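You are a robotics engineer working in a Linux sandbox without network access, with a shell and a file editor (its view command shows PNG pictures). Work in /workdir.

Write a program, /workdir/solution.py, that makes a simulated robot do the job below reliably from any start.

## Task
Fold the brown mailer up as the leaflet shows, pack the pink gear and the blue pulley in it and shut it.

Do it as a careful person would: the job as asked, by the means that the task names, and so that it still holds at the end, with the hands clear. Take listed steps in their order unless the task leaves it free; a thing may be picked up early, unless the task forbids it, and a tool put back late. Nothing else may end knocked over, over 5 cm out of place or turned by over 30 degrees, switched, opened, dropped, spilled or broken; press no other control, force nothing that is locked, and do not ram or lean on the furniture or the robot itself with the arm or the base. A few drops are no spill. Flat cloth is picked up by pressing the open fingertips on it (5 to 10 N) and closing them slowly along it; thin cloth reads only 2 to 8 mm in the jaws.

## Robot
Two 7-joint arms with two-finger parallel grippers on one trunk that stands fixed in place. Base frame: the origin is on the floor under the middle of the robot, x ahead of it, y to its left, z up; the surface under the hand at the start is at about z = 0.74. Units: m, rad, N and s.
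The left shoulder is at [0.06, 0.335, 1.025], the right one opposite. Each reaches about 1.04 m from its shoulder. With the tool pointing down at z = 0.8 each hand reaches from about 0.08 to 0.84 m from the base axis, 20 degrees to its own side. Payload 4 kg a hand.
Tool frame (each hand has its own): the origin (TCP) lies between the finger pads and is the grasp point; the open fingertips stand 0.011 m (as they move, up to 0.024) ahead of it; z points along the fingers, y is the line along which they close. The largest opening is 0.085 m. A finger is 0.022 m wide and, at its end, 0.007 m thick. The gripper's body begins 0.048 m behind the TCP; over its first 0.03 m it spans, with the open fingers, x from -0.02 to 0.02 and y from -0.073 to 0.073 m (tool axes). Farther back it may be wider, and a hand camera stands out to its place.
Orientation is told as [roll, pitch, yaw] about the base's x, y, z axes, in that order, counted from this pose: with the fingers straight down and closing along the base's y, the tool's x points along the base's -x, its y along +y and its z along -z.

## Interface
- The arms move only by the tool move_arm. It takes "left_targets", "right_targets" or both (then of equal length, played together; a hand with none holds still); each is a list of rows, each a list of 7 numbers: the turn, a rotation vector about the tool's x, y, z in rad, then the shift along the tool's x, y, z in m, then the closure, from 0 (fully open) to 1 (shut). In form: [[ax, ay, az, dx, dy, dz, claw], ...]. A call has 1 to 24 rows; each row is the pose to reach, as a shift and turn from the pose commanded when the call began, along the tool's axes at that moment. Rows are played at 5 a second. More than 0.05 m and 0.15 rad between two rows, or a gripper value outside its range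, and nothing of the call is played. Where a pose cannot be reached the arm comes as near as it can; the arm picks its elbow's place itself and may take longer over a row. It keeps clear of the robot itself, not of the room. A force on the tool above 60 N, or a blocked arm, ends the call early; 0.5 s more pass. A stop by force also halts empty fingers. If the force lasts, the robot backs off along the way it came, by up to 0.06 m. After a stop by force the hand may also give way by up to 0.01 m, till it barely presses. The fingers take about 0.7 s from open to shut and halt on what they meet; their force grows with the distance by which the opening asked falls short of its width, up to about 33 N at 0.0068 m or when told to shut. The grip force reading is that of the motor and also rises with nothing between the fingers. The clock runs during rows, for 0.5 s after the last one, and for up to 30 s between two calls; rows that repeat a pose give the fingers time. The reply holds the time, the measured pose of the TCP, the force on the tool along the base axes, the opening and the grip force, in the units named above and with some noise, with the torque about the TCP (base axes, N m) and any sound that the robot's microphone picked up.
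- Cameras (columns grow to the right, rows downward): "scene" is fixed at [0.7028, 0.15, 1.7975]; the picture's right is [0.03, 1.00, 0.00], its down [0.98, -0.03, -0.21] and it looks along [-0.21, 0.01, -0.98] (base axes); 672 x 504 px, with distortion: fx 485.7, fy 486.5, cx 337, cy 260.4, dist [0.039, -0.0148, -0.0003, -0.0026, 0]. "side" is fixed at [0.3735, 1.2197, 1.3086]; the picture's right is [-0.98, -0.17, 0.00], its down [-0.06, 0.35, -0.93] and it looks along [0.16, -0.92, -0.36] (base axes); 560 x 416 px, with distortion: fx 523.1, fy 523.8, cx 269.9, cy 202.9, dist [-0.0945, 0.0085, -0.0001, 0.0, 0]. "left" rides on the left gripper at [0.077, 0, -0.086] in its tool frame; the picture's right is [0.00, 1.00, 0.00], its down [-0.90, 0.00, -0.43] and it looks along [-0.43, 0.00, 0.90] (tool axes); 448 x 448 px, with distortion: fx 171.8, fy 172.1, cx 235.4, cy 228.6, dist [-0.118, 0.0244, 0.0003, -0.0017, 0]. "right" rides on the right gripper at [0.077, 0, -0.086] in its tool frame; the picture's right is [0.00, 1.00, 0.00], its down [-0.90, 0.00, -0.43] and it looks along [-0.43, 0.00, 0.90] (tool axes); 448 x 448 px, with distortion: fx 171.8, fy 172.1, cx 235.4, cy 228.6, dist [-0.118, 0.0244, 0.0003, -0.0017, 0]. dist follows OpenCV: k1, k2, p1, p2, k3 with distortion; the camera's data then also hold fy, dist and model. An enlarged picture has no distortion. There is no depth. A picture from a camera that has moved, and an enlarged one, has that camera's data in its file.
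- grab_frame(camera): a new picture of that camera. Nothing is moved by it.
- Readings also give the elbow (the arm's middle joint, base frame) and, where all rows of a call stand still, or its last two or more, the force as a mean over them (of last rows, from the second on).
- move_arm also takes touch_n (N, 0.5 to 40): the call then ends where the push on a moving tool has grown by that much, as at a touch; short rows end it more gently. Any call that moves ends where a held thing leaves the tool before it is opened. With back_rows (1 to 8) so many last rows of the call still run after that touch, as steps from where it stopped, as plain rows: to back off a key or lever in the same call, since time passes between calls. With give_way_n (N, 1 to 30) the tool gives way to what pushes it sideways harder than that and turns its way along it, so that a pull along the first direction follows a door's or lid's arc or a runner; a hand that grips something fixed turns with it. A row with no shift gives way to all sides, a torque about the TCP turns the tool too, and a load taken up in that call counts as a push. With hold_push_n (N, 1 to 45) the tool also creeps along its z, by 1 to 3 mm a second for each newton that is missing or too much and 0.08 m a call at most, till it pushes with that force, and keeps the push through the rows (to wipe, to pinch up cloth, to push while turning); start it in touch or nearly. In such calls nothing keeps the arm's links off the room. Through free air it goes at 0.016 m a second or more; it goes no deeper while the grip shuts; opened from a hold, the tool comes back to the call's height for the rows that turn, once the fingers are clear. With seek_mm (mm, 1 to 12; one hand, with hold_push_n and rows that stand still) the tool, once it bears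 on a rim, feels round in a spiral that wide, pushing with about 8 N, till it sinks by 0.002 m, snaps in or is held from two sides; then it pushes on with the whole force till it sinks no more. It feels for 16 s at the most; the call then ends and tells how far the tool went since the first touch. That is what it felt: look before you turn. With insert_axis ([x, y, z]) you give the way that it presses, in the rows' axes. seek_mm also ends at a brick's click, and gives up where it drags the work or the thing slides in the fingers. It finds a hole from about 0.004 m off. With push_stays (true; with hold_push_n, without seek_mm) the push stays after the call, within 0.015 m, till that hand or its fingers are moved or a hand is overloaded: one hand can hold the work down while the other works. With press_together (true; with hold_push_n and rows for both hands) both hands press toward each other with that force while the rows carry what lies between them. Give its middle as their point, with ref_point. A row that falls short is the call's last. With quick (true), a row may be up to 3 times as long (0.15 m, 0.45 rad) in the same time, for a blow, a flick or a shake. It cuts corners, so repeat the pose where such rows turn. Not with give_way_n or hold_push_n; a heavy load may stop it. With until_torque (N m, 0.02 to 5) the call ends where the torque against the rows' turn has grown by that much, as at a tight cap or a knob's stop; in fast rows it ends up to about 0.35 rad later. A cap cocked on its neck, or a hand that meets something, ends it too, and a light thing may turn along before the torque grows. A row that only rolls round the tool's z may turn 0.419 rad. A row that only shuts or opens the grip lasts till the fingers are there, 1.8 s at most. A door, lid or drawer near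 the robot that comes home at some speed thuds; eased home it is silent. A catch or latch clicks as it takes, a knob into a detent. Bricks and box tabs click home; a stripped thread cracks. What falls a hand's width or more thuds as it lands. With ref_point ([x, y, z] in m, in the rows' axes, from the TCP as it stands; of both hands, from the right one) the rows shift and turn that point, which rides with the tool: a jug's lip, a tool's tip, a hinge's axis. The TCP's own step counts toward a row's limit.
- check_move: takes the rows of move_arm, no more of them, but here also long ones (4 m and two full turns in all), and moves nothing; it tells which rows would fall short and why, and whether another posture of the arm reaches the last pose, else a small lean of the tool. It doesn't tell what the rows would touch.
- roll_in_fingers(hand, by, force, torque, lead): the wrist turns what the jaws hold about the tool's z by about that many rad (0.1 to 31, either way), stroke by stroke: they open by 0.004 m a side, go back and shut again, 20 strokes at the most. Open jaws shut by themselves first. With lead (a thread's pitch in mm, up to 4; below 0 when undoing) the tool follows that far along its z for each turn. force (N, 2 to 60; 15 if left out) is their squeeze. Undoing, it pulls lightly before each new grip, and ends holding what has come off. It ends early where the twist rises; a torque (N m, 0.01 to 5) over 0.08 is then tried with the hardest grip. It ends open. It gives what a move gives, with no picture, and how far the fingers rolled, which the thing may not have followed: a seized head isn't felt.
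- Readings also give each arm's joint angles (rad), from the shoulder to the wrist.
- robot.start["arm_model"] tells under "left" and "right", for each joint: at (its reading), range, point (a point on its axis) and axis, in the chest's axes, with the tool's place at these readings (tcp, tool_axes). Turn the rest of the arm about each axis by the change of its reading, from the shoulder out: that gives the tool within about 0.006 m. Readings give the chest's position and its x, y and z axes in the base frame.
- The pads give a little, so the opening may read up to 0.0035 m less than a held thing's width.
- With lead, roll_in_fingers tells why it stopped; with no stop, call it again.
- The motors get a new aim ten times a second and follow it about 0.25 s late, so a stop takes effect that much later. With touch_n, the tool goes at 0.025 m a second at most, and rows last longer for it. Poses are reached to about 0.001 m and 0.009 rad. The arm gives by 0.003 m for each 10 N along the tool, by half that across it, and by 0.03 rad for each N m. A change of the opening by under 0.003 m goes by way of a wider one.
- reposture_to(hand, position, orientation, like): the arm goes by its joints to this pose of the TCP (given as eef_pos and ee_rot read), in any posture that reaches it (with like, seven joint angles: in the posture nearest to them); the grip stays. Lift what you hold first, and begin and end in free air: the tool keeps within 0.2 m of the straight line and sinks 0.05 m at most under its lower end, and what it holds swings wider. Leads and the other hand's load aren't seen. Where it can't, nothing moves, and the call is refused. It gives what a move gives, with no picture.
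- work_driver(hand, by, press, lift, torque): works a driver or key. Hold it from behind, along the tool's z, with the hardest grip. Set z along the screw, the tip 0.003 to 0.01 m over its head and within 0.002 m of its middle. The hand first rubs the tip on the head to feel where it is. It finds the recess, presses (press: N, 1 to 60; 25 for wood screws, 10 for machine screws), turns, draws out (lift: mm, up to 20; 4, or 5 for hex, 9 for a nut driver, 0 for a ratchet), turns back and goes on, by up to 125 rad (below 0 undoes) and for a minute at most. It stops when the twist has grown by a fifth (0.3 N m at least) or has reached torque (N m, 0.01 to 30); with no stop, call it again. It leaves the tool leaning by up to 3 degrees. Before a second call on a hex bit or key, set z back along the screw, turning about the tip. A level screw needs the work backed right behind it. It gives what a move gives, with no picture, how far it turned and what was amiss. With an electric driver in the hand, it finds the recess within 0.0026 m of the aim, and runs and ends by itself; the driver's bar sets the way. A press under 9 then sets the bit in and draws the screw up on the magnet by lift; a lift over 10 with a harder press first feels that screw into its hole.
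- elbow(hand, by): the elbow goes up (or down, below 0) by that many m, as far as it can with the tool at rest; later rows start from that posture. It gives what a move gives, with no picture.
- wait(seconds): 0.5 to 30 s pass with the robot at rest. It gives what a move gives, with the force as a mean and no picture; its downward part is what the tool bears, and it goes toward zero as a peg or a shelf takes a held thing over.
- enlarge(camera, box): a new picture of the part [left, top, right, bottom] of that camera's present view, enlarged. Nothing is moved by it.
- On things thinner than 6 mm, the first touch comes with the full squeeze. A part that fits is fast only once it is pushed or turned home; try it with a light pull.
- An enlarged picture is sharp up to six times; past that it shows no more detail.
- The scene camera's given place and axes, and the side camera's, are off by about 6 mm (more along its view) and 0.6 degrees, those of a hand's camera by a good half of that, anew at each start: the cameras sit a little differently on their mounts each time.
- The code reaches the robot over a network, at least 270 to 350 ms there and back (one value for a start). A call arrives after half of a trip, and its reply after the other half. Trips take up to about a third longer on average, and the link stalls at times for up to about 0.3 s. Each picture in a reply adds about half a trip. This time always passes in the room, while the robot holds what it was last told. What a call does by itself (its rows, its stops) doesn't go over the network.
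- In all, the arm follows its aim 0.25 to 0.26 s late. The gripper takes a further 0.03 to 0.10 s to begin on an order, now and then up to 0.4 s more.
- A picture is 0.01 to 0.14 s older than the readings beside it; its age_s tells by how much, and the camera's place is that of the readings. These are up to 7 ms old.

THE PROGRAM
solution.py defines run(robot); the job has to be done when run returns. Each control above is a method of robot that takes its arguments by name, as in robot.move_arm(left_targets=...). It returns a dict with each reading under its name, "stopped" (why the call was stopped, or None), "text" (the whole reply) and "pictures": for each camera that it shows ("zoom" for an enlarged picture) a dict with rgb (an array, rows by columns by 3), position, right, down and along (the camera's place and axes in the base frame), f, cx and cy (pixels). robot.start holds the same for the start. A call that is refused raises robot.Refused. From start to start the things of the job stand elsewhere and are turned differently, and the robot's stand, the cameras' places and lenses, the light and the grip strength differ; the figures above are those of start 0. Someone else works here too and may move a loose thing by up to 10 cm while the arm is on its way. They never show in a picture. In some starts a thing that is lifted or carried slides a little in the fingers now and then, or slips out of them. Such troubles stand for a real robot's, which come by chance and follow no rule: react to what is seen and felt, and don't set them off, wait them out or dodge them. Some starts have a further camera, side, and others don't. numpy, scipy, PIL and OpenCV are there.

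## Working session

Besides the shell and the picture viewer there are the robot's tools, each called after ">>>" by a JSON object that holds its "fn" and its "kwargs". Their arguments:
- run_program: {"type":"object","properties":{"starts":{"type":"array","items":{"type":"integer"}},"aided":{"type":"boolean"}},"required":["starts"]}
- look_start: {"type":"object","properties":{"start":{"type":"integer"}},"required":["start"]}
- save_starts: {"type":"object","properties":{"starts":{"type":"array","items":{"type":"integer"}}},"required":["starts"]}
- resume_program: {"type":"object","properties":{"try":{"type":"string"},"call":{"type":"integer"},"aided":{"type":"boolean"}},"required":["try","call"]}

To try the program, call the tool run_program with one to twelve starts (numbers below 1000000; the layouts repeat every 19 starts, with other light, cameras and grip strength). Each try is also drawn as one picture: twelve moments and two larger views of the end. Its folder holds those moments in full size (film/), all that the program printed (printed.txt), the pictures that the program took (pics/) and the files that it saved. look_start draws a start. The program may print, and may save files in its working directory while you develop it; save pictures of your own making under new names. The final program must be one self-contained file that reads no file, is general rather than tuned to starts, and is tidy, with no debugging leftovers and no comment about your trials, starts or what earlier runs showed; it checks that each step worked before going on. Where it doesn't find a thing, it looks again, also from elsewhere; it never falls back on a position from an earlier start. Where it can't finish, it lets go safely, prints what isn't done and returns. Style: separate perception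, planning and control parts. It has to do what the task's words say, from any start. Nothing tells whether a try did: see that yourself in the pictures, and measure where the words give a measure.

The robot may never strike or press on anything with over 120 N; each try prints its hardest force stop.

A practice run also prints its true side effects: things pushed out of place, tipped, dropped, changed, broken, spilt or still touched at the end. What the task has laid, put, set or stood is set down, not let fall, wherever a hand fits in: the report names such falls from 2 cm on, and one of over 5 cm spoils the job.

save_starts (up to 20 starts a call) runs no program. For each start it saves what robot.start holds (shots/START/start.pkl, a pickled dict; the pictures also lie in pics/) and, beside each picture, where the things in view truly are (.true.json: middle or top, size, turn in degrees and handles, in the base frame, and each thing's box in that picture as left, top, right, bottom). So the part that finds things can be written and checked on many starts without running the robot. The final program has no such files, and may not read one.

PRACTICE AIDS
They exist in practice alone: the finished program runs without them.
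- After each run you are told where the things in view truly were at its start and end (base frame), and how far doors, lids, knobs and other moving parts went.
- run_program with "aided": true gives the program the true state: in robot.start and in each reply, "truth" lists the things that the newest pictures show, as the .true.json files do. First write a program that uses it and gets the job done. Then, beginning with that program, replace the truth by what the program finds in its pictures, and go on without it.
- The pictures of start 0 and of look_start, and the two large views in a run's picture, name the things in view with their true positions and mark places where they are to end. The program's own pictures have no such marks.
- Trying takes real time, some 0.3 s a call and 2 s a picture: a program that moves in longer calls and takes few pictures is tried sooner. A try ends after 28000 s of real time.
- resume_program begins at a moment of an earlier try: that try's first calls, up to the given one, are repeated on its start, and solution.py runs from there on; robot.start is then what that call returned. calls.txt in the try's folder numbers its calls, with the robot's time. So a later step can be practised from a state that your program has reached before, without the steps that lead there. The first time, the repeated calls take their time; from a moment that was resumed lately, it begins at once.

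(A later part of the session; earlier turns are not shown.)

```bash
cd /workdir/my && cat src/b_perception.py
```

```text
# ======================================================================================
# Perception
# ======================================================================================

CELL = 4.0                                               # of the maps of the table
MAP_X, MAP_Y = np.arange(0, 1200, CELL), np.arange(-640, 640, CELL)
MOUNT_ERROR = {'scene': vec(6, 6, 9, .6, .6, .6), 'left': vec(3.5, 3.5, 4, .35, .35, .35),
               'right': vec(3.5, 3.5, 4, .35, .35, .35)}


def robot_spheres(hand, elbow, side):
    """Spheres (x, y, z, radius) that cover an arm, given its hand's pose and its elbow."""
    w = hand.w
    local = [(0, 0, -88, 32), (0, 0, -125, 44), (0, 0, -175, 52), (0, 0, -230, 52), (0, 0, -285, 55),
             (92, 0, -122, 28)]
    for k in SIDES:
        local += [(0, k * (w / 2 + 4), -8, 14), (0, k * (w / 2 + 7), -28, 15), (0, k * (w / 2 + 19), -50, 20),
                  (0, k * (w / 4 + 10), -62, 21), (0, k * (w * .3 + 32), -76, 22), (0, k * 45, -105, 26),
                  (65, k * 22, -182, 38)]
    local = np.array(local)
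    spheres = [np.column_stack([hand(local[:, :3]), local[:, 3]])]
    for a, b in ((hand((0, 0, -333)), elbow), (elbow, shoulder(side))):
        spheres.append(np.column_stack([np.linspace(a, b, 9), np.full(9, 60)]))
    return np.vstack(spheres)


class View:
    """One picture with its camera and with the parts of the robot that may hide things in it."""

    def __init__(self, camera, picture, spheres, error, mat):
        self.camera, self.picture, self.error = camera, picture, error
        axes = np.column_stack([picture[key] for key in ('right', 'down', 'along')])
        self.mount = Frame(axes, np.asarray(picture['position']) * 1000)
        self.clear = self.unhidden(spheres)
        self.classify(mat)

    def pose(self, error=None):
        error = self.error if error is None else error
        return self.mount * Frame(Rotation.from_rotvec(np.radians(error[3:])).as_matrix(), error[:3])

    def project(self, points, error=None):
        p = self.pose(error).inv()(points)
        depth = np.maximum(p[..., 2], 1)
        x, y = np.clip(p[..., 0] / depth, -3, 3), np.clip(p[..., 1] / depth, -3, 3)
        k1, k2, p1, p2, k3 = self.picture.get('dist', np.zeros(5))
        r2 = x * x + y * y
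        gain = 1 + r2 * (k1 + r2 * (k2 + r2 * k3))
        x, y = x * gain + 2 * p1 * x * y + p2 * (r2 + 2 * x * x), y * gain + 2 * p2 * x * y + p1 * (r2 + 2 * y * y)
        c = self.picture
        return np.stack([c['cx'] + c['f'] * x, c['cy'] + c.get('fy', c['f']) * y], -1)

    def unhidden(self, spheres):
        """1 at the pixels that none of the spheres covers, 0 at the others and at the border."""
        c = self.picture
        rows, columns = c['rgb'].shape[:2]
        pixels = np.stack(np.meshgrid(np.arange(1.5, columns, 4), np.arange(1.5, rows, 4)), -1)
        matrix = np.array([[c['f'], 0, c['cx']], [0, c.get('fy', c['f']), c['cy']], [0, 0, 1]])
        rays = np.insert(cv2.undistortPoints(pixels.reshape(-1, 1, 2), matrix, c.get('dist'))[:, 0], 2, 1, axis=1)
        centres = self.pose().inv()(spheres[:, :3])
        grazing = (centres ** 2).sum(1) - spheres[:, 3] ** 2
        reach = rays @ centres[grazing > 0].T / np.linalg.norm(rays, axis=1, keepdims=True)
        clear = (reach < np.sqrt(grazing[grazing > 0])).all(1).reshape(pixels.shape[:2])
        return np.pad(cv2.resize(clear.astype(np.float32), (columns, rows))[3:-3, 3:-3], 3)

    def shows(self, points):
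        """Which points are within the picture and not behind the robot."""
        return self.sample(self.clear, self.project(points[None]))[0] > .5

    def sample(self, image, uv):
        uv = uv.astype(np.float32)
        return cv2.remap(image, uv[..., 0], uv[..., 1], cv2.INTER_LINEAR, borderMode=cv2.BORDER_REPLICATE)

    def classify(self, mat):
        """Tell card, gear and pulley by their colours, taking the mat around this point as grey."""
        rgb = cv2.GaussianBlur(self.picture['rgb'].astype(np.float32), (0, 0), 0.7)
        red, green, blue = np.moveaxis(np.log(rgb + 4), 2, 0)
        warmth, greenness = red - blue, green - (red + blue) / 2
        x, y = np.meshgrid(np.linspace(-190, 190, 45), np.linspace(-300, 300, 63))
        uv = self.project(mat + np.stack([x, y, 0 * x], -1))
        warm, tint = self.sample(warmth, uv), self.sample(greenness, uv)
        grey = (self.sample(self.clear, uv) > .5) & (abs(warm - .09) < .27) & (abs(tint - .04) < .06)
        cast = (np.percentile(warm[grey], 35), np.median(tint[grey])) if grey.sum() > 30 else (.09, .04)
        warmth, greenness = warmth - cast[0], greenness - cast[1]
        r, g, b = np.moveaxis(rgb, 2, 0)
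        self.part = {'pink gear': (greenness < -.22) & (warmth > .15) | (r > 245) & (b - g > 9),
                     'blue pulley': (warmth < -.55) & (greenness > -.2) | (b > 245) & (g - r > 45)}
        glare = np.clip((r - 240) / 12, 0, 1)
        self.card = np.clip(warmth / (.5 - .28 * glare), 0, 1).astype(np.float32)
        self.card[self.part['pink gear']] = 0
        self.mat = mat

    def on_table(self, points):
        """Where the lines of sight through these points meet the table."""
        eye = self.pose().t
        rays = points - eye
        return eye + rays * ((self.mat[2] - eye[2]) / np.minimum(rays[:, 2:], -5))

    def table_map(self, image, z):
        """An image laid out on the plane at this height, and where that plane is in sight."""
        x, y = np.meshgrid(MAP_X, MAP_Y, indexing='ij')
        uv = self.project(np.stack([x, y, np.full_like(x, z)], -1))
        return self.sample(image.astype(np.float32), uv), self.sample(self.clear, uv) > .5

    def card_map(self, z):
        """+1 where the table is seen to be brown, -1 where it is seen not to be, 0 where it is hidden."""
        card, seen = self.table_map(self.card, z)
        return ((2 * card - 1) * seen).astype(np.float32)


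def make_rim():
    """name -> (points on the panel's outline, on its two faces; their directions along the outline)"""
    rim = {}
    for name, (*_, outline) in PANELS.items():
        corners = np.column_stack([outline, np.zeros(len(outline))])
        points, directions = [], []
        for a, b in zip(corners, np.roll(corners, -1, 0)):
            count = int(np.linalg.norm(b - a) / 7)
            points += [a + (b - a) * (i + 1) / (count + 1) for i in range(count)]
            directions += [unit(b - a)] * count
        rim[name] = np.stack([points, points + CARD * EZ]), np.array(directions)
    return rim


RIM = make_rim()


def rim_points(folds):
    frames = panel_frames(folds)
    return np.concatenate([frames[name](points) for name, (points, _) in RIM.items()], 1)


def draw_mailer(folds, to_pixels, shape):
    """The mailer's silhouette; `to_pixels` takes points from its frame into the image."""
    mask = np.zeros(shape, np.uint8)
    for name, frame in panel_frames(folds).items():
        outline = np.array(PANELS[name][3])
        for z in (0, CARD / 2, CARD):
            corners = frame(np.column_stack([outline, np.full(len(outline), z)]))
            points = np.linspace(corners, np.roll(corners, -1, 0), 4, endpoint=False, axis=1).reshape(-1, 3)
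            cv2.fillPoly(mask, [np.round(to_pixels(points) * 16).astype(np.int32)], 1, shift=4)
    return mask


def match_outline(view, pose, folds, reach):
    """Pair the points of the expected silhouette with the edge of the card, up to `reach` mm away.

    Gives the points' indices (face, number), their normals in the picture, the edges and how many
    points were in sight.
    """
    frames = panel_frames(folds)
    points = pose(rim_points(folds))
    directions = np.concatenate([d @ (pose.R @ frames[name].R).T for name, (_, d) in RIM.items()])
    uv = view.project(points)
    tangent = view.project(points[0] + directions) - uv[0]
    normal = tangent[:, ::-1] * (1, -1) / (np.linalg.norm(tangent, axis=1, keepdims=True) + 1e-9)
    mask = draw_mailer(folds, lambda p: view.project(pose(p)), view.card.shape).astype(np.float32)

    def covered(centres, steps):
        return view.sample(mask, centres[:, None] + normal[:, None] * np.array(steps)[:, None]).mean(1)

    middle = uv.mean(0)
    normal[covered(middle, (3, 5)) > covered(middle, (-3, -5))] *= -1
    face = (((uv[1] - uv[0]) * normal).sum(1) > 0).astype(int)
    number = np.arange(len(face))
    uv, points = uv[face, number], points[face, number]
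    over_mat = (abs(view.on_table(points) - view.mat)[:, :2] < MAT_SIZE / 2 - 8).all(1)
    on_rim = (covered(uv, (2, 4, 6)) < .15) & (covered(uv, (-2, -4)) > .9) & view.shows(points) & over_mat
    face, number, uv, normal, points = (a[on_rim] for a in (face, number, uv, normal, points))
    if not len(uv):
        return (face, number), normal, uv, 0

    span = np.maximum(reach * view.picture['f'] / np.linalg.norm(points - view.mount.t, axis=1), 2.5)
    steps = np.arange(-np.ceil(span.max()) - 4, np.ceil(span.max()) + 4.1, .5)
    profile = view.sample(view.card, uv[:, None] + normal[:, None] * steps[:, None])
    inside = (profile[:, :-14] + profile[:, 2:-12] + profile[:, 4:-10]) / 3
    outside = (profile[:, 10:-4] + profile[:, 12:-2] + profile[:, 14:]) / 3
    place = steps[7:-7]
    fall = inside - outside + .5 * (profile[:, 6:-8] - profile[:, 8:-6])
    fall = np.where(abs(place) <= span[:, None], fall - .25 * abs(place) / span[:, None], -1)
    row, best = np.arange(len(uv)), fall.argmax(1)
    high, low = inside[row, best], outside[row, best]
    window = profile[row[:, None], best[:, None] + np.arange(3, 12)]
    share = np.clip((window - low[:, None]) / np.maximum(high - low, .1)[:, None], 0, 1)
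    edge = uv + normal * (place[best] + (share.sum(1) - 4.5) * .5)[:, None]
    found = (high - low > .4) & (low < .4)
    return (face[found], number[found]), normal[found], edge[found], len(uv)


def fit_mailer(views, pose, folds, calibrate=False, reaches=(18, 10, 5, 4)):
    """Fit the mailer's outline to the views, starting from this pose and these folds.

    The folded creases are fitted too, but for those that a finished side holds fast; with
    `calibrate`, so are the errors of the cameras' mounts. Gives the pose, the folds, the share of
    the outline in sight that agrees with the pictures, and those errors.
    """
    fast = {(part, s) for s in SIDES if folds.get(('inner', s), 0) > 80
            for part in ('outer', 'top', 'inner', 'front ear', 'back ear')}
    loose = [name for name, angle in folds.items() if angle and name not in fast]
    cameras = sorted({view.camera for view in views}) if calibrate else []
    spread = np.concatenate([(100, 100, 1 if calibrate else 1e-3, 30, .7), [6] * len(loose),
                             *[MOUNT_ERROR[camera] for camera in cameras]])

    def unpack(x):
        x = x * spread
        angles = {**folds, **{name: folds[name] + d for name, d in zip(loose, x[5:])}}
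        errors = dict(zip(cameras, x[5 + len(loose):].reshape(-1, 6)))
        return lying(*(pose.t + x[:3]), pose.yaw + x[3]), angles, errors, x[4]

    def misses(x, pairs):
        at, angles, errors, blur = unpack(x)
        points = at(rim_points(angles))
        return np.concatenate([((view.project(points[index], errors.get(view.camera)) - edge) * normal).sum(1) + blur
                               for view, (index, normal, edge, _) in zip(views, pairs)])

    x, agreement = np.zeros(len(spread)), 0
    for reach in reaches:
        at, angles, errors, _ = unpack(x)
        for view in views:
            view.error = errors.get(view.camera, view.error)
        pairs = [match_outline(view, at, angles, reach) for view in views]
        if sum(len(pair[2]) for pair in pairs) < 15:
            return pose, folds, 0, {}
        for _ in range(2):
            weight = 1 / np.hypot(1, misses(x, pairs) / (reach / 4)) / 1.5
            x = least_squares(lambda x: np.concatenate([misses(x, pairs) * weight, x]), x, max_nfev=4).x
        agreement = (abs(misses(x, pairs)) < 2).sum() / sum(pair[3] for pair in pairs)
    at, angles, errors, _ = unpack(x)
    return at, angles, agreement, errors


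def outline_template(mask, inner, outer):
    """Weights that sum to +1 over a mask, or over a band inside it, and to -1 over a band around it."""
    def grown(cells):
        kernel = cv2.getStructuringElement(cv2.MORPH_ELLIPSE, (2 * abs(cells) + 1,) * 2)
        return (cv2.dilate if cells > 0 else cv2.erode)(mask, kernel).astype(np.float32)

    within, around = mask - grown(-inner), grown(outer) - mask
    return within / max(within.sum(), 1) - around / max(around.sum(), 1)


def slide(table, template):
    """The template's response with its middle at each cell of the map."""
    rows, columns = np.array(template.shape) // 2
    table = cv2.copyMakeBorder(table, rows, rows, columns, columns, cv2.BORDER_CONSTANT)
    return cv2.matchTemplate(table, template, cv2.TM_CCORR)


def peak(score, near, radius):
    x, y = np.meshgrid(MAP_X, MAP_Y, indexing='ij')
    score = np.where(np.hypot(x - near[0], y - near[1]) < radius, score, -9)
    i, j = np.unravel_index(score.argmax(), score.shape)
    return score[i, j], MAP_X[i], MAP_Y[j]


def find_mat(views, near):
    """The middle of the mat: grey, with the wooden table all around it."""
    mask = np.pad(np.ones((MAT_SIZE / CELL).astype(int) | 1, np.uint8), 4)
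    score = sum(slide(view.card_map(near[2]), -outline_template(mask, 6, 3)) for view in views)
    _, x, y = peak(score, near, 400)
    return vec(x, y, near[2])


def search_mailer(views, near, folds, radius, turns):
    """The likeliest pose of the mailer within this radius of `near` and turned by one of `turns`."""
    size = 151
    tables = [view.card_map(near.t[2]) for view in views]
    best = (-np.inf, near)
    for spin in turns:
        pose, score = lying(*near.t, near.yaw + spin), 0
        for view, table in zip(views, tables):
            mask = draw_mailer(folds, lambda p: (view.on_table(pose(p)) - near.t)[:, 1::-1] / CELL + size // 2,
                               (size, size))
            score = score + slide(table, outline_template(mask, 10, 6))
        value, x, y = peak(score, near.t, radius)
        if value > best[0]:
            best = (value, lying(x, y, near.t[2], pose.yaw))
    return best[1]


def likeliest(views, pose, choices, lead=0):
    """The index of the folds among `choices` whose silhouette suits the views best.

    The first choice has a lead of so many square millimetres.
    """
    scores = lead * np.eye(len(choices))[0]
    for view in views:
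        pixel = np.linalg.norm(pose.t - view.mount.t) / view.picture['f']
        evidence = (2 * view.card - 1) * view.clear * pixel ** 2
        for i, folds in enumerate(choices):
            scores[i] += (draw_mailer(folds, lambda p: view.project(pose(p)), evidence.shape) * evidence).sum()
    return int(scores.argmax())


def find_part(view, name, z, near, radius):
    """The middle of the gear or the pulley, standing at height z near this point, or None."""
    colour, seen = view.table_map(view.part[name], z + PART_HEIGHT / 2)
    mask = cv2.morphologyEx(((colour > .5) & seen).astype(np.uint8), cv2.MORPH_CLOSE, np.ones((3, 3)))
    blobs, _ = cv2.findContours(mask, cv2.RETR_EXTERNAL, cv2.CHAIN_APPROX_NONE)
    found = []
    for blob in blobs:
        hull = cv2.convexHull(blob)
        moments = cv2.moments(hull)
        width = (2 * np.sqrt(moments['m00'] / np.pi) + 1) * CELL
        length = (2 * cv2.minEnclosingCircle(hull)[1] + 1) * CELL
        if .8 * PART_WIDTH < width < 1.45 * PART_WIDTH and length < 1.35 * width:
            at = vec(MAP_X[0] + moments['m01'] / moments['m00'] * CELL,
                     MAP_Y[0] + moments['m10'] / moments['m00'] * CELL, z)
            if np.linalg.norm((at - near)[:2]) < radius:
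                found.append((abs(width - 1.1 * PART_WIDTH), at))
    return min(found, key=lambda pair: pair[0])[1] if found else None


def lies_in(view, name, pose):
    """Whether a good share of the gear or the pulley shows within the mailer's walls."""
    x, y = np.meshgrid(np.arange(-75, 76, 2), np.arange(-48, 49, 2))
    uv = view.project(pose(np.stack([x, y, np.full(x.shape, PART_HEIGHT)], -1)))
    return 4 * view.sample(view.part[name] * view.clear, uv).sum() > .25 * PART_WIDTH ** 2


class Eyes:
    """Takes pictures and keeps what is known about the mat and the cameras' mounts."""

    def __init__(self, robot, arms):
        self.robot, self.arms = robot, arms
        self.mat = vec(550, 0, 740)
        self.errors = {camera: np.zeros(6) for camera in MOUNT_ERROR}

    def views(self, cameras=('scene', 'left', 'right')):
        pictures = {camera: self.robot.grab_frame(camera=camera)['pictures'][camera] for camera in cameras}
        spheres = np.vstack([robot_spheres(self.arms.measured(s), self.arms.elbow(s), s) for s in SIDES])
        return [View(camera, picture, spheres, self.errors[camera], self.mat) for camera, picture in pictures.items()]

    def take_bearings(self, views):
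        for _ in range(2):
            self.mat = find_mat(views, self.mat)
            for view in views:
                view.classify(self.mat)
```

```bash
cd /workdir/my && cat src/c_planning.py src/z_dev.py
```

```text
# ======================================================================================
# Planning: hand poses, in the mailer's frame unless a function says otherwise
# ======================================================================================

TIP = vec(11, 7.5)                                       # half the width and thickness of the shut fingertips
OFF_LID = turn(EX, 6, (0, -8, 40))                       # keeps the wrist clear of the upright lid
FAR_SPOTS = (((-182, 0), (182, 0)), ((0, -82), (0, 238)), ((-106, -78), (102, 172)), ((106, -78), (-102, 172)))
PART_SPAN, PART_HOLD = 74, 38                            # openings to go round a part and to hold it
SQUARE = -90                                             # the mailer's yaw with its front toward the robot
SHORTEST_SPAN, LONGEST_SPAN = 250, 712                   # from a shoulder to its wrist


def arm_span(s, hand):
    """In the base frame: from the shoulder to the wrist."""
    return hand((0, 0, -333)) - shoulder(s)


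def reaches(s, hand):
    return SHORTEST_SPAN < np.linalg.norm(arm_span(s, hand)) < LONGEST_SPAN


def pointing(tip, back, camera, w=0, at=(0, 0, 0)):
    """The hand with its point `at` on `tip`, its wrist toward `back` and its camera toward `camera`."""
    z = -unit(back)
    x = unit(camera - z * (z @ camera))
    R = np.column_stack([x, np.cross(z, x), z])
    return Frame(R, np.asarray(tip, float) - R @ np.asarray(at, float), w)


def touching(point, normal, back, camera):
    """The shut fingers with their foremost corner on a surface that has this normal."""
    facing = np.clip(pointing(point, back, camera).R.T @ normal / .2, -1, 1)
    return pointing(point, back, camera, 0, at=(*(-TIP * facing[:2]), 0))


def pushing(panel, x, y, gap, back, camera):
    """The shut fingers `gap` off the outer face of a panel, at the point (x, y) of the flat blank."""
    return touching(panel((x, y, -gap)), -panel.R[:, 2], back, camera)


def straddling(a, b, back, camera):
    """The open fingers with their tips on the points a and b."""
    axis = np.cross(camera, b - a)
    return pointing((a + b) / 2, axis * np.sign(axis @ back), camera, np.linalg.norm(b - a))


def outward(s, lean):
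    return vec(s * sin(lean), 0, cos(lean))


def rolled(s, angle, edge):
    """The mailer with side s raised, tipped about a line `edge` to the other side of its middle."""
    return turn(EY, -s * angle, (-s * edge, 0, 1.5))


def hand_yaw(s, angle):
    """In the base frame: the camera's side of a hand that is turned inward from the robot by this angle."""
    return vec(-cos(angle), s * sin(angle), 0)


def standing_by(s, mat, aside=330):
    """In the base frame: beside the mat, where the arm hides nothing on it."""
    return pointing((400, mat[1] / 2 - s * aside, mat[2] + 250), EZ, hand_yaw(s, 10), 60)


def surveying(s):
    return pointing((s * 200, -25, 150), outward(s, 30), -EY)


def pressing(s, point, lean, twist=15):
    """In the base frame: the shut fingers on a level surface, leaning to their own side."""
    return touching(point, EZ, vec(0, -s * sin(lean), cos(lean)), hand_yaw(s, twist))


def next_stroke(blank, goal):
    """In the base frame: the spots of the blank that the hands press, and the poses they drag it through.

    The blank is first slid into place. Then it is turned by two spots that lie far apart.
    """
    angle, slide = wrap(goal.yaw - blank.yaw), goal(BLANK_MIDDLE) - blank(BLANK_MIDDLE)
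    if np.linalg.norm(slide) > 30:
        spots = {s: BLANK_MIDDLE - blank.R.T @ EY * s * 80 + CARD * EZ for s in SIDES}
        return spots, [blank.moved(slide * 1.2)]
    strokes = []
    for a, b in FAR_SPOTS:
        for left, right in ((vec(*a, CARD), vec(*b, CARD)), (vec(*b, CARD), vec(*a, CARD))):
            x, y, _ = blank.R @ (left - right)
            slant = np.degrees(np.arctan2(-x, y))
            if abs(slant) < 46:
                stroke = np.clip(slant + angle * 1.25, -46, 46) - slant
                strokes.append((abs(stroke) - abs(slant) / 100, stroke, {LEFT: left, RIGHT: right}))
    _, stroke, spots = max(strokes, key=lambda entry: entry[0])
    return spots, [turned(blank.moved(slide * k), stroke * k) for k in np.linspace(0, 1, 2 + int(abs(stroke) / 8))[1:]]


def prying_pose(blank, mat):
    """In the base frame: which hand is to raise the front wall, and how the blank has to lie for it."""
    s = RIGHT if abs(wrap(blank.yaw)) <= 90 else LEFT
    yaw = SQUARE + s * np.clip(s * wrap(blank.yaw - SQUARE - 90 * s) + 90, 65, 75)
    middle = vec(min(mat[0] - 30, mat[0] / 2 + 285), mat[1], mat[2])
    return s, lying(*(middle - turn(EZ, yaw)(BLANK_MIDDLE)), yaw)


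def turned(pose, angle):
    """In the base frame: the blank turned about its middle."""
    return pose * turn(EZ, angle, BLANK_MIDDLE)


def working_pose(mat):
    """In the base frame: where the mailer stands once its back wall is up."""
    return lying(max(475, mat[0] - 138), mat[1], mat[2], SQUARE)


def parking_place(s, mat):
    """In the base frame: the mat's far corner."""
    return vec(min(mat[0] + 155, 790), mat[1] - s * 255, mat[2])


def in_the_way(part, blank, goal, mat):
    """In the base frame: whether the turning blank or the hands beside it could touch a part."""
    middles = np.linspace(blank(BLANK_MIDDLE), goal(BLANK_MIDDLE), 9)
    swept = np.linalg.norm((middles - part)[:, :2], axis=1).min() < BLANK_RADIUS + PART_WIDTH / 2 + 8
    beside = abs(part[1] - mat[1]) < 285 and part[0] < max(working_pose(mat).t[0] + 100, middles[-1, 0] + 130)
    return swept or beside


def prying(s, y, z, lean=0, depth=0):
    """The fingers' flat side against the front wall's edge, which meets it `depth` behind the tip."""
    return pointing((s * 27, y, z), vec(0, -sin(lean), cos(lean)), EY, at=(TIP[0], 0, -depth))


def front_edge(angle, press):
    return -FLOOR_Y - WALL * cos(angle) + press, WALL * sin(angle)


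def on_front(s, angle, gap=0):
    return pushing(crease('front', angle), s * 27, -FLOOR_Y - 42, gap, vec(0, -sin(32), cos(32)), EY)


def before_front(s, angle, gap=0):
    return pushing(crease('front', angle), s * 55, -FLOOR_Y - 45, gap, outward(s, 50), -EY)


def front_grip(s, angle, slant, w=0):
    back = vec(s * sin(slant), -cos(slant), 0)
    return crease('front', angle) * pointing((s * 45, -FLOOR_Y - 31 - slant / 6, CARD / 2), back, -s * EX, w)


def front_slant(s, pose, angle):
    """How far the hand has to lean along the front wall for its arm to reach across."""
    return next((slant for slant in range(0, 24, 4) if reaches(s, pose * front_grip(s, angle, slant).backed(75))), 24)


def back_grip(s, angle, w=0):
    return crease('back', angle) * pointing((s * 64, FLOOR_Y + 33, CARD / 2), vec(s * cos(25), sin(25), 0), EY, w)


def beside_back(s):
    """The open hand around the flat back wall of the tipped mailer."""
    return rolled(s, 16, 130) * back_grip(s, 0, 40).backed(2)


def turn_for_back(s, pose):
    """How far to turn the blank: till it lies square, or further till this hand reaches its back wall."""
    angles = [wrap(SQUARE - pose.yaw) - s * extra for extra in range(0, 41, 5)]
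    return next((a for a in angles if reaches(s, turned(pose, a) * beside_back(s).backed(110))), angles[-1])


def side_grip(s, w=0, z=30):
    return OFF_LID * pointing((s * 85, -8, z), EZ, -EY, w)


def on_ear(s, wall, wall_angle, angle, gap=0):
    panel = crease(wall, wall_angle) * crease((wall + ' ear', s), angle)
    return pushing(panel, s * (EAR_X + 32), 80 if wall == 'back' else -80, gap, outward(s, 50), -EY)


def side_frame(s, outer, bend):
    """The inner wall of a side that is raised by `outer` and bent over its top by `bend`."""
    return crease(('outer', s), outer) * crease(('top', s), min(bend, 90)) * crease(('inner', s), max(bend - 90, 0))


def inner_grip(s, outer, bend=0, w=0):
    return side_frame(s, outer, bend) * pointing((s * 165, 0, CARD / 2), s * EX, -EY, w)


def on_inner(s, outer, bend, gap=0, lean=50):
    return OFF_LID * pushing(side_frame(s, outer, bend), s * (INNER_X + 34), -8, gap, outward(s, lean), -EY)


def beside_wall(s, x, z, lean, w):
    """The open hand over a side, with the tip of its outer finger at (x, z)."""
    return OFF_LID * pointing((s * x, -8, z), outward(s, lean), -EY, w, at=(0, -s * w / 2, 0))


def over_ridge(s, slope, reach):
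    """One finger holds the outer wall upright; the other bears on the inner wall, which points at `slope`."""
    outer = vec(s * (OUTER_X + 2.5), -8, 32)
    inner = vec(s * (85.7 + reach * cos(slope) + 2 * sin(slope)), -8, 66.3 + reach * sin(slope) - 2 * cos(slope))
    return OFF_LID * straddling(outer, inner, outward(s, 40), -EY)


def on_ridge(s, gap=0):
    return OFF_LID * pointing((s * 83, -8, 64.5 + gap), EZ, -EY)


def part_grip(place, camera, w):
    """In the base frame: the fingers around a part that stands at this place."""
    return pointing(place + 4 * EZ, EZ * cos(10) + camera * sin(10), camera, w)


def past_the_wing(s, hand):
    """A low way for a hand that holds a part: out beyond the lid's wing, and on to the mailer's side."""
    x, y, z = hand.t
    x = s * max(s * x, 235 if hand.R[1, 0] < -.9 else 280)
    return [Frame(hand.R, (x, y, z), hand.w), part_grip(vec(x, y, z - 4), -EY, hand.w),
            part_grip(vec(s * 225, -15, z - 4), -EY, hand.w)]


def packed_grip(s, w):
    """The fingers around a part in the mailer; they lean inward to clear the side wall."""
    place = vec(s * 31, -8, CARD)
    return turn(EY, -s * 11, place - s * EX * PART_WIDTH / 2) * part_grip(place + .5 * EZ, -EY, w)


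def clearance(hand, points):
    spheres = robot_spheres(hand, hand((0, 0, -400)), LEFT)[:-9]
    return (np.linalg.norm(points[:, None] - spheres[:, :3], axis=2) - spheres[:, 3]).min()


def best_camera_side(s, place, mailer_points, mat):
    """In the base frame: how to turn the hand to clear the mailer and what stands around the mat."""
    x, y = MAT_SIZE / 2 + 15
    fence = np.concatenate([np.linspace(mat + a, mat + b, 60) for z in (25, 50) for a, b in (
        ((-x, -y, z), (x, -y, z)), ((x, -y, z), (x, y, z)), ((x, y, z), (-x, y, z)))])
    obstacles = np.vstack([fence, mailer_points[mailer_points[:, 2] > mat[2] + 2 * CARD]])
    sides = [hand_yaw(s, angle) for angle in (0, 35, 60, 90, 120, 145, 180, 215, 250)]
    grips = [part_grip(place, side, PART_SPAN) for side in sides]
    room = [min(clearance(grip, obstacles), 5) - 20 * (not reaches(s, grip) or not reaches(s, grip.moved(EZ * 65)))
            for grip in grips]
    return sides[int(np.argmax(room))]


def lid_frame(angle=0):
    return crease('back', 89) * crease('lid', angle)


def lid_grip(s, w=0):
    return lid_frame() * pointing((s * 62, 178, CARD / 2), vec(s * cos(25), sin(25), 0), EY, w)


def on_wing(s, angle, gap=0):
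    swing, reach = np.interp(angle, (0, 90, 170), (-10, 0, 25)), np.interp(angle, (30, 90), (43, 32))
    back = vec(s * cos(20) * cos(swing), sin(20), cos(20) * sin(swing))
    return lid_frame() * pushing(crease(('wing', s), angle), s * (WING_X + reach), 175, gap, back, EY)


def over_wing(s, lid, angle, gap=0):
    """One finger behind the lid and one on the wing, which is folded by this angle."""
    x, y, front = crease(('wing', s), angle)((s * (WING_X + 30), 186, -gap))
    rear = -2 - gap / 2
    return lid_frame(lid) * pointing((x, y, (front + rear) / 2), vec(s * cos(12), sin(12), 0), EY, front - rear)


def on_tuck(s, lid, angle, gap=0):
    return pushing(lid_frame(lid) * crease('tuck', angle), -s * 14, LID_Y + 30, gap, outward(s, 48), -EY)


def on_lid(s, lid, gap=0):
    return pushing(lid_frame(lid), 0, 192, gap, outward(s, 30), -EY)




# ---------------- development shim ----------------
import sys, pickle, base64, time, traceback
np.set_printoptions(precision=1, suppress=True, linewidth=200)
class Dev:
    n = 0; truth = {}; shown = {}; pic = 0; job = None; t = 0
def log(*a):
    with open('log.txt', 'a') as f: print(*a, file=f)
def fm(v, d=0): return '[' + ' '.join(f'{x:.{d}f}' if abs(x) >= .5 / 10 ** d else '0' for x in v) + ']'
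def short(n): return ''.join(w[0] for w in n.split()[2:])
def true_pose():
    m = Dev.truth.get('brown mailer')
    return m and lying(m['centre'][0] * 1000, m['centre'][1] * 1000, 740, m['yaw'])
class Spy:
    def __init__(s, robot): s.r = robot; s.start = robot.start; s.Refused = robot.Refused; s.see(robot.start)
    def see(s, rep):
        Dev.truth.update({t['name']: t for t in rep.get('truth') or []}); Dev.t = rep.get('time_s', Dev.t)
    def __getattr__(s, name):
        def call(**kw):
            try: rep = getattr(s.r, name)(**kw)
            finally: Dev.n += 1
            s.see(rep); return rep
        return call
def where():
    fs = [f for f in traceback.extract_stack() if f.name in Job.__dict__ and f.lineno < DEV0 and f.name not in ('locate', 'which', 'go', 'go_both', 'attempt', 'look')]
    return '>'.join(f'{f.name[:9]}:{f.lineno - JOB0}' for f in fs[-2:])
def changes():
    out = ''
    for n, t in sorted(Dev.truth.items()):
        if 'now' in t and n.startswith('brown') and abs(t['now'] - Dev.shown.get(n, 0)) > 1.9:
            out += f" {short(n)}={t['now']:.0f}"; Dev.shown[n] = t['now']
    for n in PARTS:
        t = Dev.truth.get(n); T = true_pose()
        if t and T:
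            p = vec(*t['centre']) * 1000
            if np.linalg.norm(p - Dev.shown.get(n, p * 0)) > 2.5:
                out += f" {n[5:9]}{fm(T.inv()(p))}" + (f"t{t['tilt']:.0f}" if t.get('tilt', 0) > 2 else ''); Dev.shown[n] = p
    return out
_move = Arms.move
def move(self, ways, *a, **k):
    try: _move(self, ways, *a, **k)
    finally:
        P = Dev.job.pose or Frame(); T = true_pose(); o = ''
        for s in SIDES:
            F = P.R.T @ self.force(s)
            if s in ways or np.linalg.norm(F) > 4:
                o += f" {NAME[s][0]}{fm((P.inv() * self.measured(s)).t) if s in ways else ''}" + (f'F{fm(F)}' if np.linalg.norm(F) > 2 else '') + (f'w{self.opening(s):.1f}' if s in ways and self.opening(s) > .6 else '')
                j = self.value(s, 'joint angles')
                if s in ways and abs(j[6]) > 2.95: o += f'j7={j[6]:.2f}'
                if s in ways and (j[5] < .12 or abs(j[4]) > 1.5): o += f'j56={j[4]:.1f},{j[5]:.2f}'
        if T and Dev.job.pose:
            e = P.inv() * T
            if np.linalg.norm(e.t) > 2.5 or abs(e.yaw) > 1.5: o += f' m{fm([*e.t[:2], e.yaw])}'
            if Dev.truth['brown mailer']['tilt'] > 1: o += f" tilt{Dev.truth['brown mailer']['tilt']}"
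        log(f'{Dev.n} {where()}{o}{changes()}'); keep()
Arms.move = move
_call = Arms.call
def call(self, control, **k):
    r = _call(self, control, **k); rep = self.reading
    if 'like' in k: log(f"{Dev.n} reposture {k['hand']}", fm(rep[k['hand'] + '_joint angles'], 2), fm((vec(*rep[k['hand'] + '_eef_pos']) - k['position']) * 1000, 1))
    extra = [l for l in rep['text'].split('\n') if l.strip() and not l.startswith(('time_s', 'left_', 'right_', 'chest', 'left joints', 'right joints', 'stops so'))]
    if extra: log('  note:', ' / '.join(extra)[:160])
    return r
Arms.call = call
_fit = fit_mailer
def fit_mailer(views, pose, folds, **k):
    t0 = time.process_time(); r = _fit(views, pose, folds, **k); loose = [n for n in folds if abs(r[1][n] - folds[n]) > .7]; T = true_pose(); e = r[0].inv() * T if T else pose.inv() * r[0]
    log(f"{Dev.n} FIT {where()} ag{r[2]:.2f} {'err' if T else 'shift'}{fm([*e.t[:2], e.yaw], 1)} " + ' '.join(f'{n if isinstance(n, str) else NAME[n[1]][0] + n[0]}={r[1].get(n, 0):.0f}' for n in loose) + ' |' + changes())
    if SAVE:
        Dev.pic += 1
        pickle.dump(dict(views=[(v.camera, {k: (cv2.imencode('.png', x)[1] if k == 'rgb' else x) for k, x in v.picture.items()}, v.spheres, v.error, v.mat) for v in views], pose=(pose.R, pose.t), folds=folds, loose=loose, k=k, truth=dict(Dev.truth), where=where()), open(f'fit{Dev.n:03d}.pkl', 'wb'))
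    return r
_vinit = View.__init__
def vinit(self, camera, picture, spheres, error, mat): _vinit(self, camera, picture, spheres, error, mat); self.spheres = spheres
View.__init__ = vinit
def keep():
    with open('states.pkl', 'ab') as f: pickle.dump(state(Dev.job), f)
_locate = Job.locate
def locate(self, views):
    r = _locate(self, views); keep(); return r
Job.locate = locate
def state(job):
    F = lambda f: f and (f.R.tolist(), f.t.tolist(), f.w)
    return dict(n=Dev.n, pose=F(job.pose), folds=job.folds, places={k: v.tolist() for k, v in job.places.items()}, first=job.prier, grips=job.grips, aim={s: F(job.arms.aim[s]) for s in SIDES},
                mat=job.eyes.mat.tolist(), errors={k: v.tolist() for k, v in job.eyes.errors.items()}, shown=Dev.shown, truth=Dev.truth)
def run(robot):
    job = Dev.job = Job(Spy(robot)); first = 0
    if STATE:
        first, S = pickle.loads(base64.b64decode(STATE)); Dev.n = S['n']; job.pose = S['pose'] and Frame(*S['pose']); job.folds = S['folds']; job.prier = S['first']; job.grips = S['grips']
        job.places = {k: np.array(v) for k, v in S['places'].items()}; job.arms.aim = {s: Frame(*f) for s, f in S['aim'].items()}; job.eyes.mat = np.array(S['mat'])
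        job.eyes.errors = {k: np.array(v) for k, v in S['errors'].items()}; Dev.truth = {**S['truth'], **Dev.truth}; Dev.shown = S['shown']
    if CODE:
        try: exec(CODE, {**globals(), 'job': job, 'self': job})
        except Setback as e: log('!! SETBACK', e)
        return
    for i, (what, step) in list(enumerate(job.steps()))[first:LAST]:
        pickle.dump((i, state(job)), open(f'state{i}.pkl', 'wb')); log(f'== {i} {what} call {Dev.n} t={Dev.t:.0f} first={job.prier} pose {fm([*job.pose.t, job.pose.yaw]) if job.pose else None} mat{fm(job.eyes.mat)}')
        def logged():
            try: step()
            except Setback as e: log('!! SETBACK', e); raise
        if not job.attempt(what, logged, TRIES): print('FAILED', what); log('== FAILED', what); return
    if LAST > 20: job.withdraw()
    pickle.dump((i + 1, state(job)), open(f'state{i + 1}.pkl', 'wb')); log(f'== end call {Dev.n} t={Dev.t:.0f}'); print('finished')
```

```bash
cd /workdir/runs && ls -d 068* && ls 068_start5 | head -30 && sed -n 48,56p 068_start5/calls.txt | cut -c1-400; cat 068_start5/printed.txt | head -20; grep -l "passed its limit" */log.txt
```

```text
068_start1
068_start10
068_start14
068_start16
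068_start17
068_start18
068_start2
068_start5
calls.txt
film
film.png
fit006.pkl
fit009.pkl
fit047.pkl
fit060.pkl
fit070.pkl
fit078.pkl
fit082.pkl
fit091.pkl
fit099.pkl
fit102.pkl
fit122.pkl
fit127.pkl
fit139.pkl
fit155.pkl
fit161.pkl
fit175.pkl
fit188.pkl
fit197.pkl
fit205.pkl
fit218.pkl
fit222.pkl
fit234.pkl
fit248.pkl
fit261.pkl
fit270.pkl
fit284.pkl
fit290.pkl
48 77.0 s move_arm
49 78.9 s move_arm
50 79.9 s move_arm
51 81.4 s move_arm
52 83.8 s move_arm
53 87.1 s move_arm
54 89.4 s reposture_to
55 91.0 s move_arm
56 94.2 s move_arm
Setback while trying to lay the blank ready: stopped in row 3 (right hand): the force on the tool passed its limit at 60 N (the readings are from after the stop); the commanded pose is now the measured one.
finished
014_start1/log.txt
025_start2/log.txt
040_start2/log.txt
047_start2/log.txt
048_start2/log.txt
052_start2/log.txt
068_start5/log.txt
```

```bash
cd /workdir/runs && for r in 014_start1 025_start2 040_start2 047_start2 048_start2 052_start2; do echo "## $r"; grep -B3 -A1 "note.*passed its limit" $r/log.txt | cut -c1-200 | head -8; done
```

```text
## 014_start1
## 025_start2
## 040_start2
## 047_start2
32 lay_ready:248 l[-59 -10 23] r[60 80 23] m[1 -3 0]
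33 lay_ready:249 l[-59 -11 6]F[0 -1 4] r[60 79 6]F[1 0 5] m[1 -3 0]
34 lay_ready:249 l[-59 -11 5]F[1 1 7] r[60 79 6]F[0 1 6] m[1 -3 0]
  note: stopped in row 4 (left hand): the force on the tool passed its limit at 60 N (the readings are from after the stop); the commanded pose is now the measured one
35 lay_ready:252 l[-40 1 7]F[-1 0 2] r[78 91 7] m[20 9 1]
## 048_start2
75 lay_ready:249 l[-38 -23 6]F[0 0 5] r[46 96 6]F[-1 0 4] m[3 -2 0]
76 lay_ready:249 l[-39 -24 5]F[0 3 6] r[46 96 6]F[0 1 6] m[3 -2 0]
77 lay_ready:249 l[-39 -24 5]F[0 -1 7] r[47 96 5]F[2 -1 9] m[3 -2 0]
  note: stopped in row 4 (left hand): the force on the tool passed its limit at 60 N (the readings are from after the stop); the commanded pose is now the measured one
78 lay_ready:252 l[-40 -22 7] r[59 86 7] m[6 -6 -1]
## 052_start2
84 raise_fro:278>pry:308 l[-27 -123 0]F[1 -9 4] rF[2 4 29]
85 raise_fro:278>pry:316 l[-27 -100 28]F[1 -5 0]j56=-0.1,-0.05 rF[2 3 28] fw=46
86 raise_fro:281 l[-27 -21 27]F[0 -14 4]j56=-0.1,-0.18 rF[2 4 28] fw=144 lfe=-18 rfe=-18
  note: stopped in row 2 (right hand): the force on the tool passed its limit at 60 N (the readings are from after the stop); the commanded pose is now the measured one
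87 raise_fro:285 l[-28 -15 26]F[1 -1 6]j56=-0.1,-0.17 rF[0 1 4] m[1 9 -1]
```

```bash
cd /workdir/my && python3 - <<'E'
import re
s=open('src/a_geometry.py').read()
s=re.sub(r"def blend\(a, b, share\):.*?\n\n\n","",s,flags=re.S,count=1)
open('src/a_geometry.py','w').write(s)
E
python3 build.py final && python3 - <<'E'
import re,collections
s=open('/workdir/solution.py').read()
names=set(re.findall(r'def (\w+)',s))|set(re.findall(r'\b([A-Z][A-Z_]+)\b',s))
for n in sorted(names):
    c=len(re.findall(r'\b'+n+r'\b',s))
    if c<2: print(n,c)
print(max(len(l) for l in s.split('\n')), s.count('\n'))
E
grep -n "blend(" *.py | grep -v wrist_blend | head; python3 -m pyflakes /workdir/solution.py 2>&1 | head; python3 build.py tries=3
```

```text
BORDER_CONSTANT 1
BORDER_REPLICATE 1
CHAIN_APPROX_NONE 1
CURLED 1
FLAT 1
INTER_LINEAR 1
MORPH_CLOSE 1
MORPH_ELLIPSE 1
RETR_EXTERNAL 1
TCP 1
TM_CCORR 1
__call__ 1
__mul__ 1
119 1556
lib3.py:28:def blend(a, b, k):
lib3.py:85:            for h, v in ways.items(): out[h] += [blend(at[h], v[i], j / k) for j in range(1, k + 1)]; at[h] = v[i]
python3.13: No module named pyflakes
```

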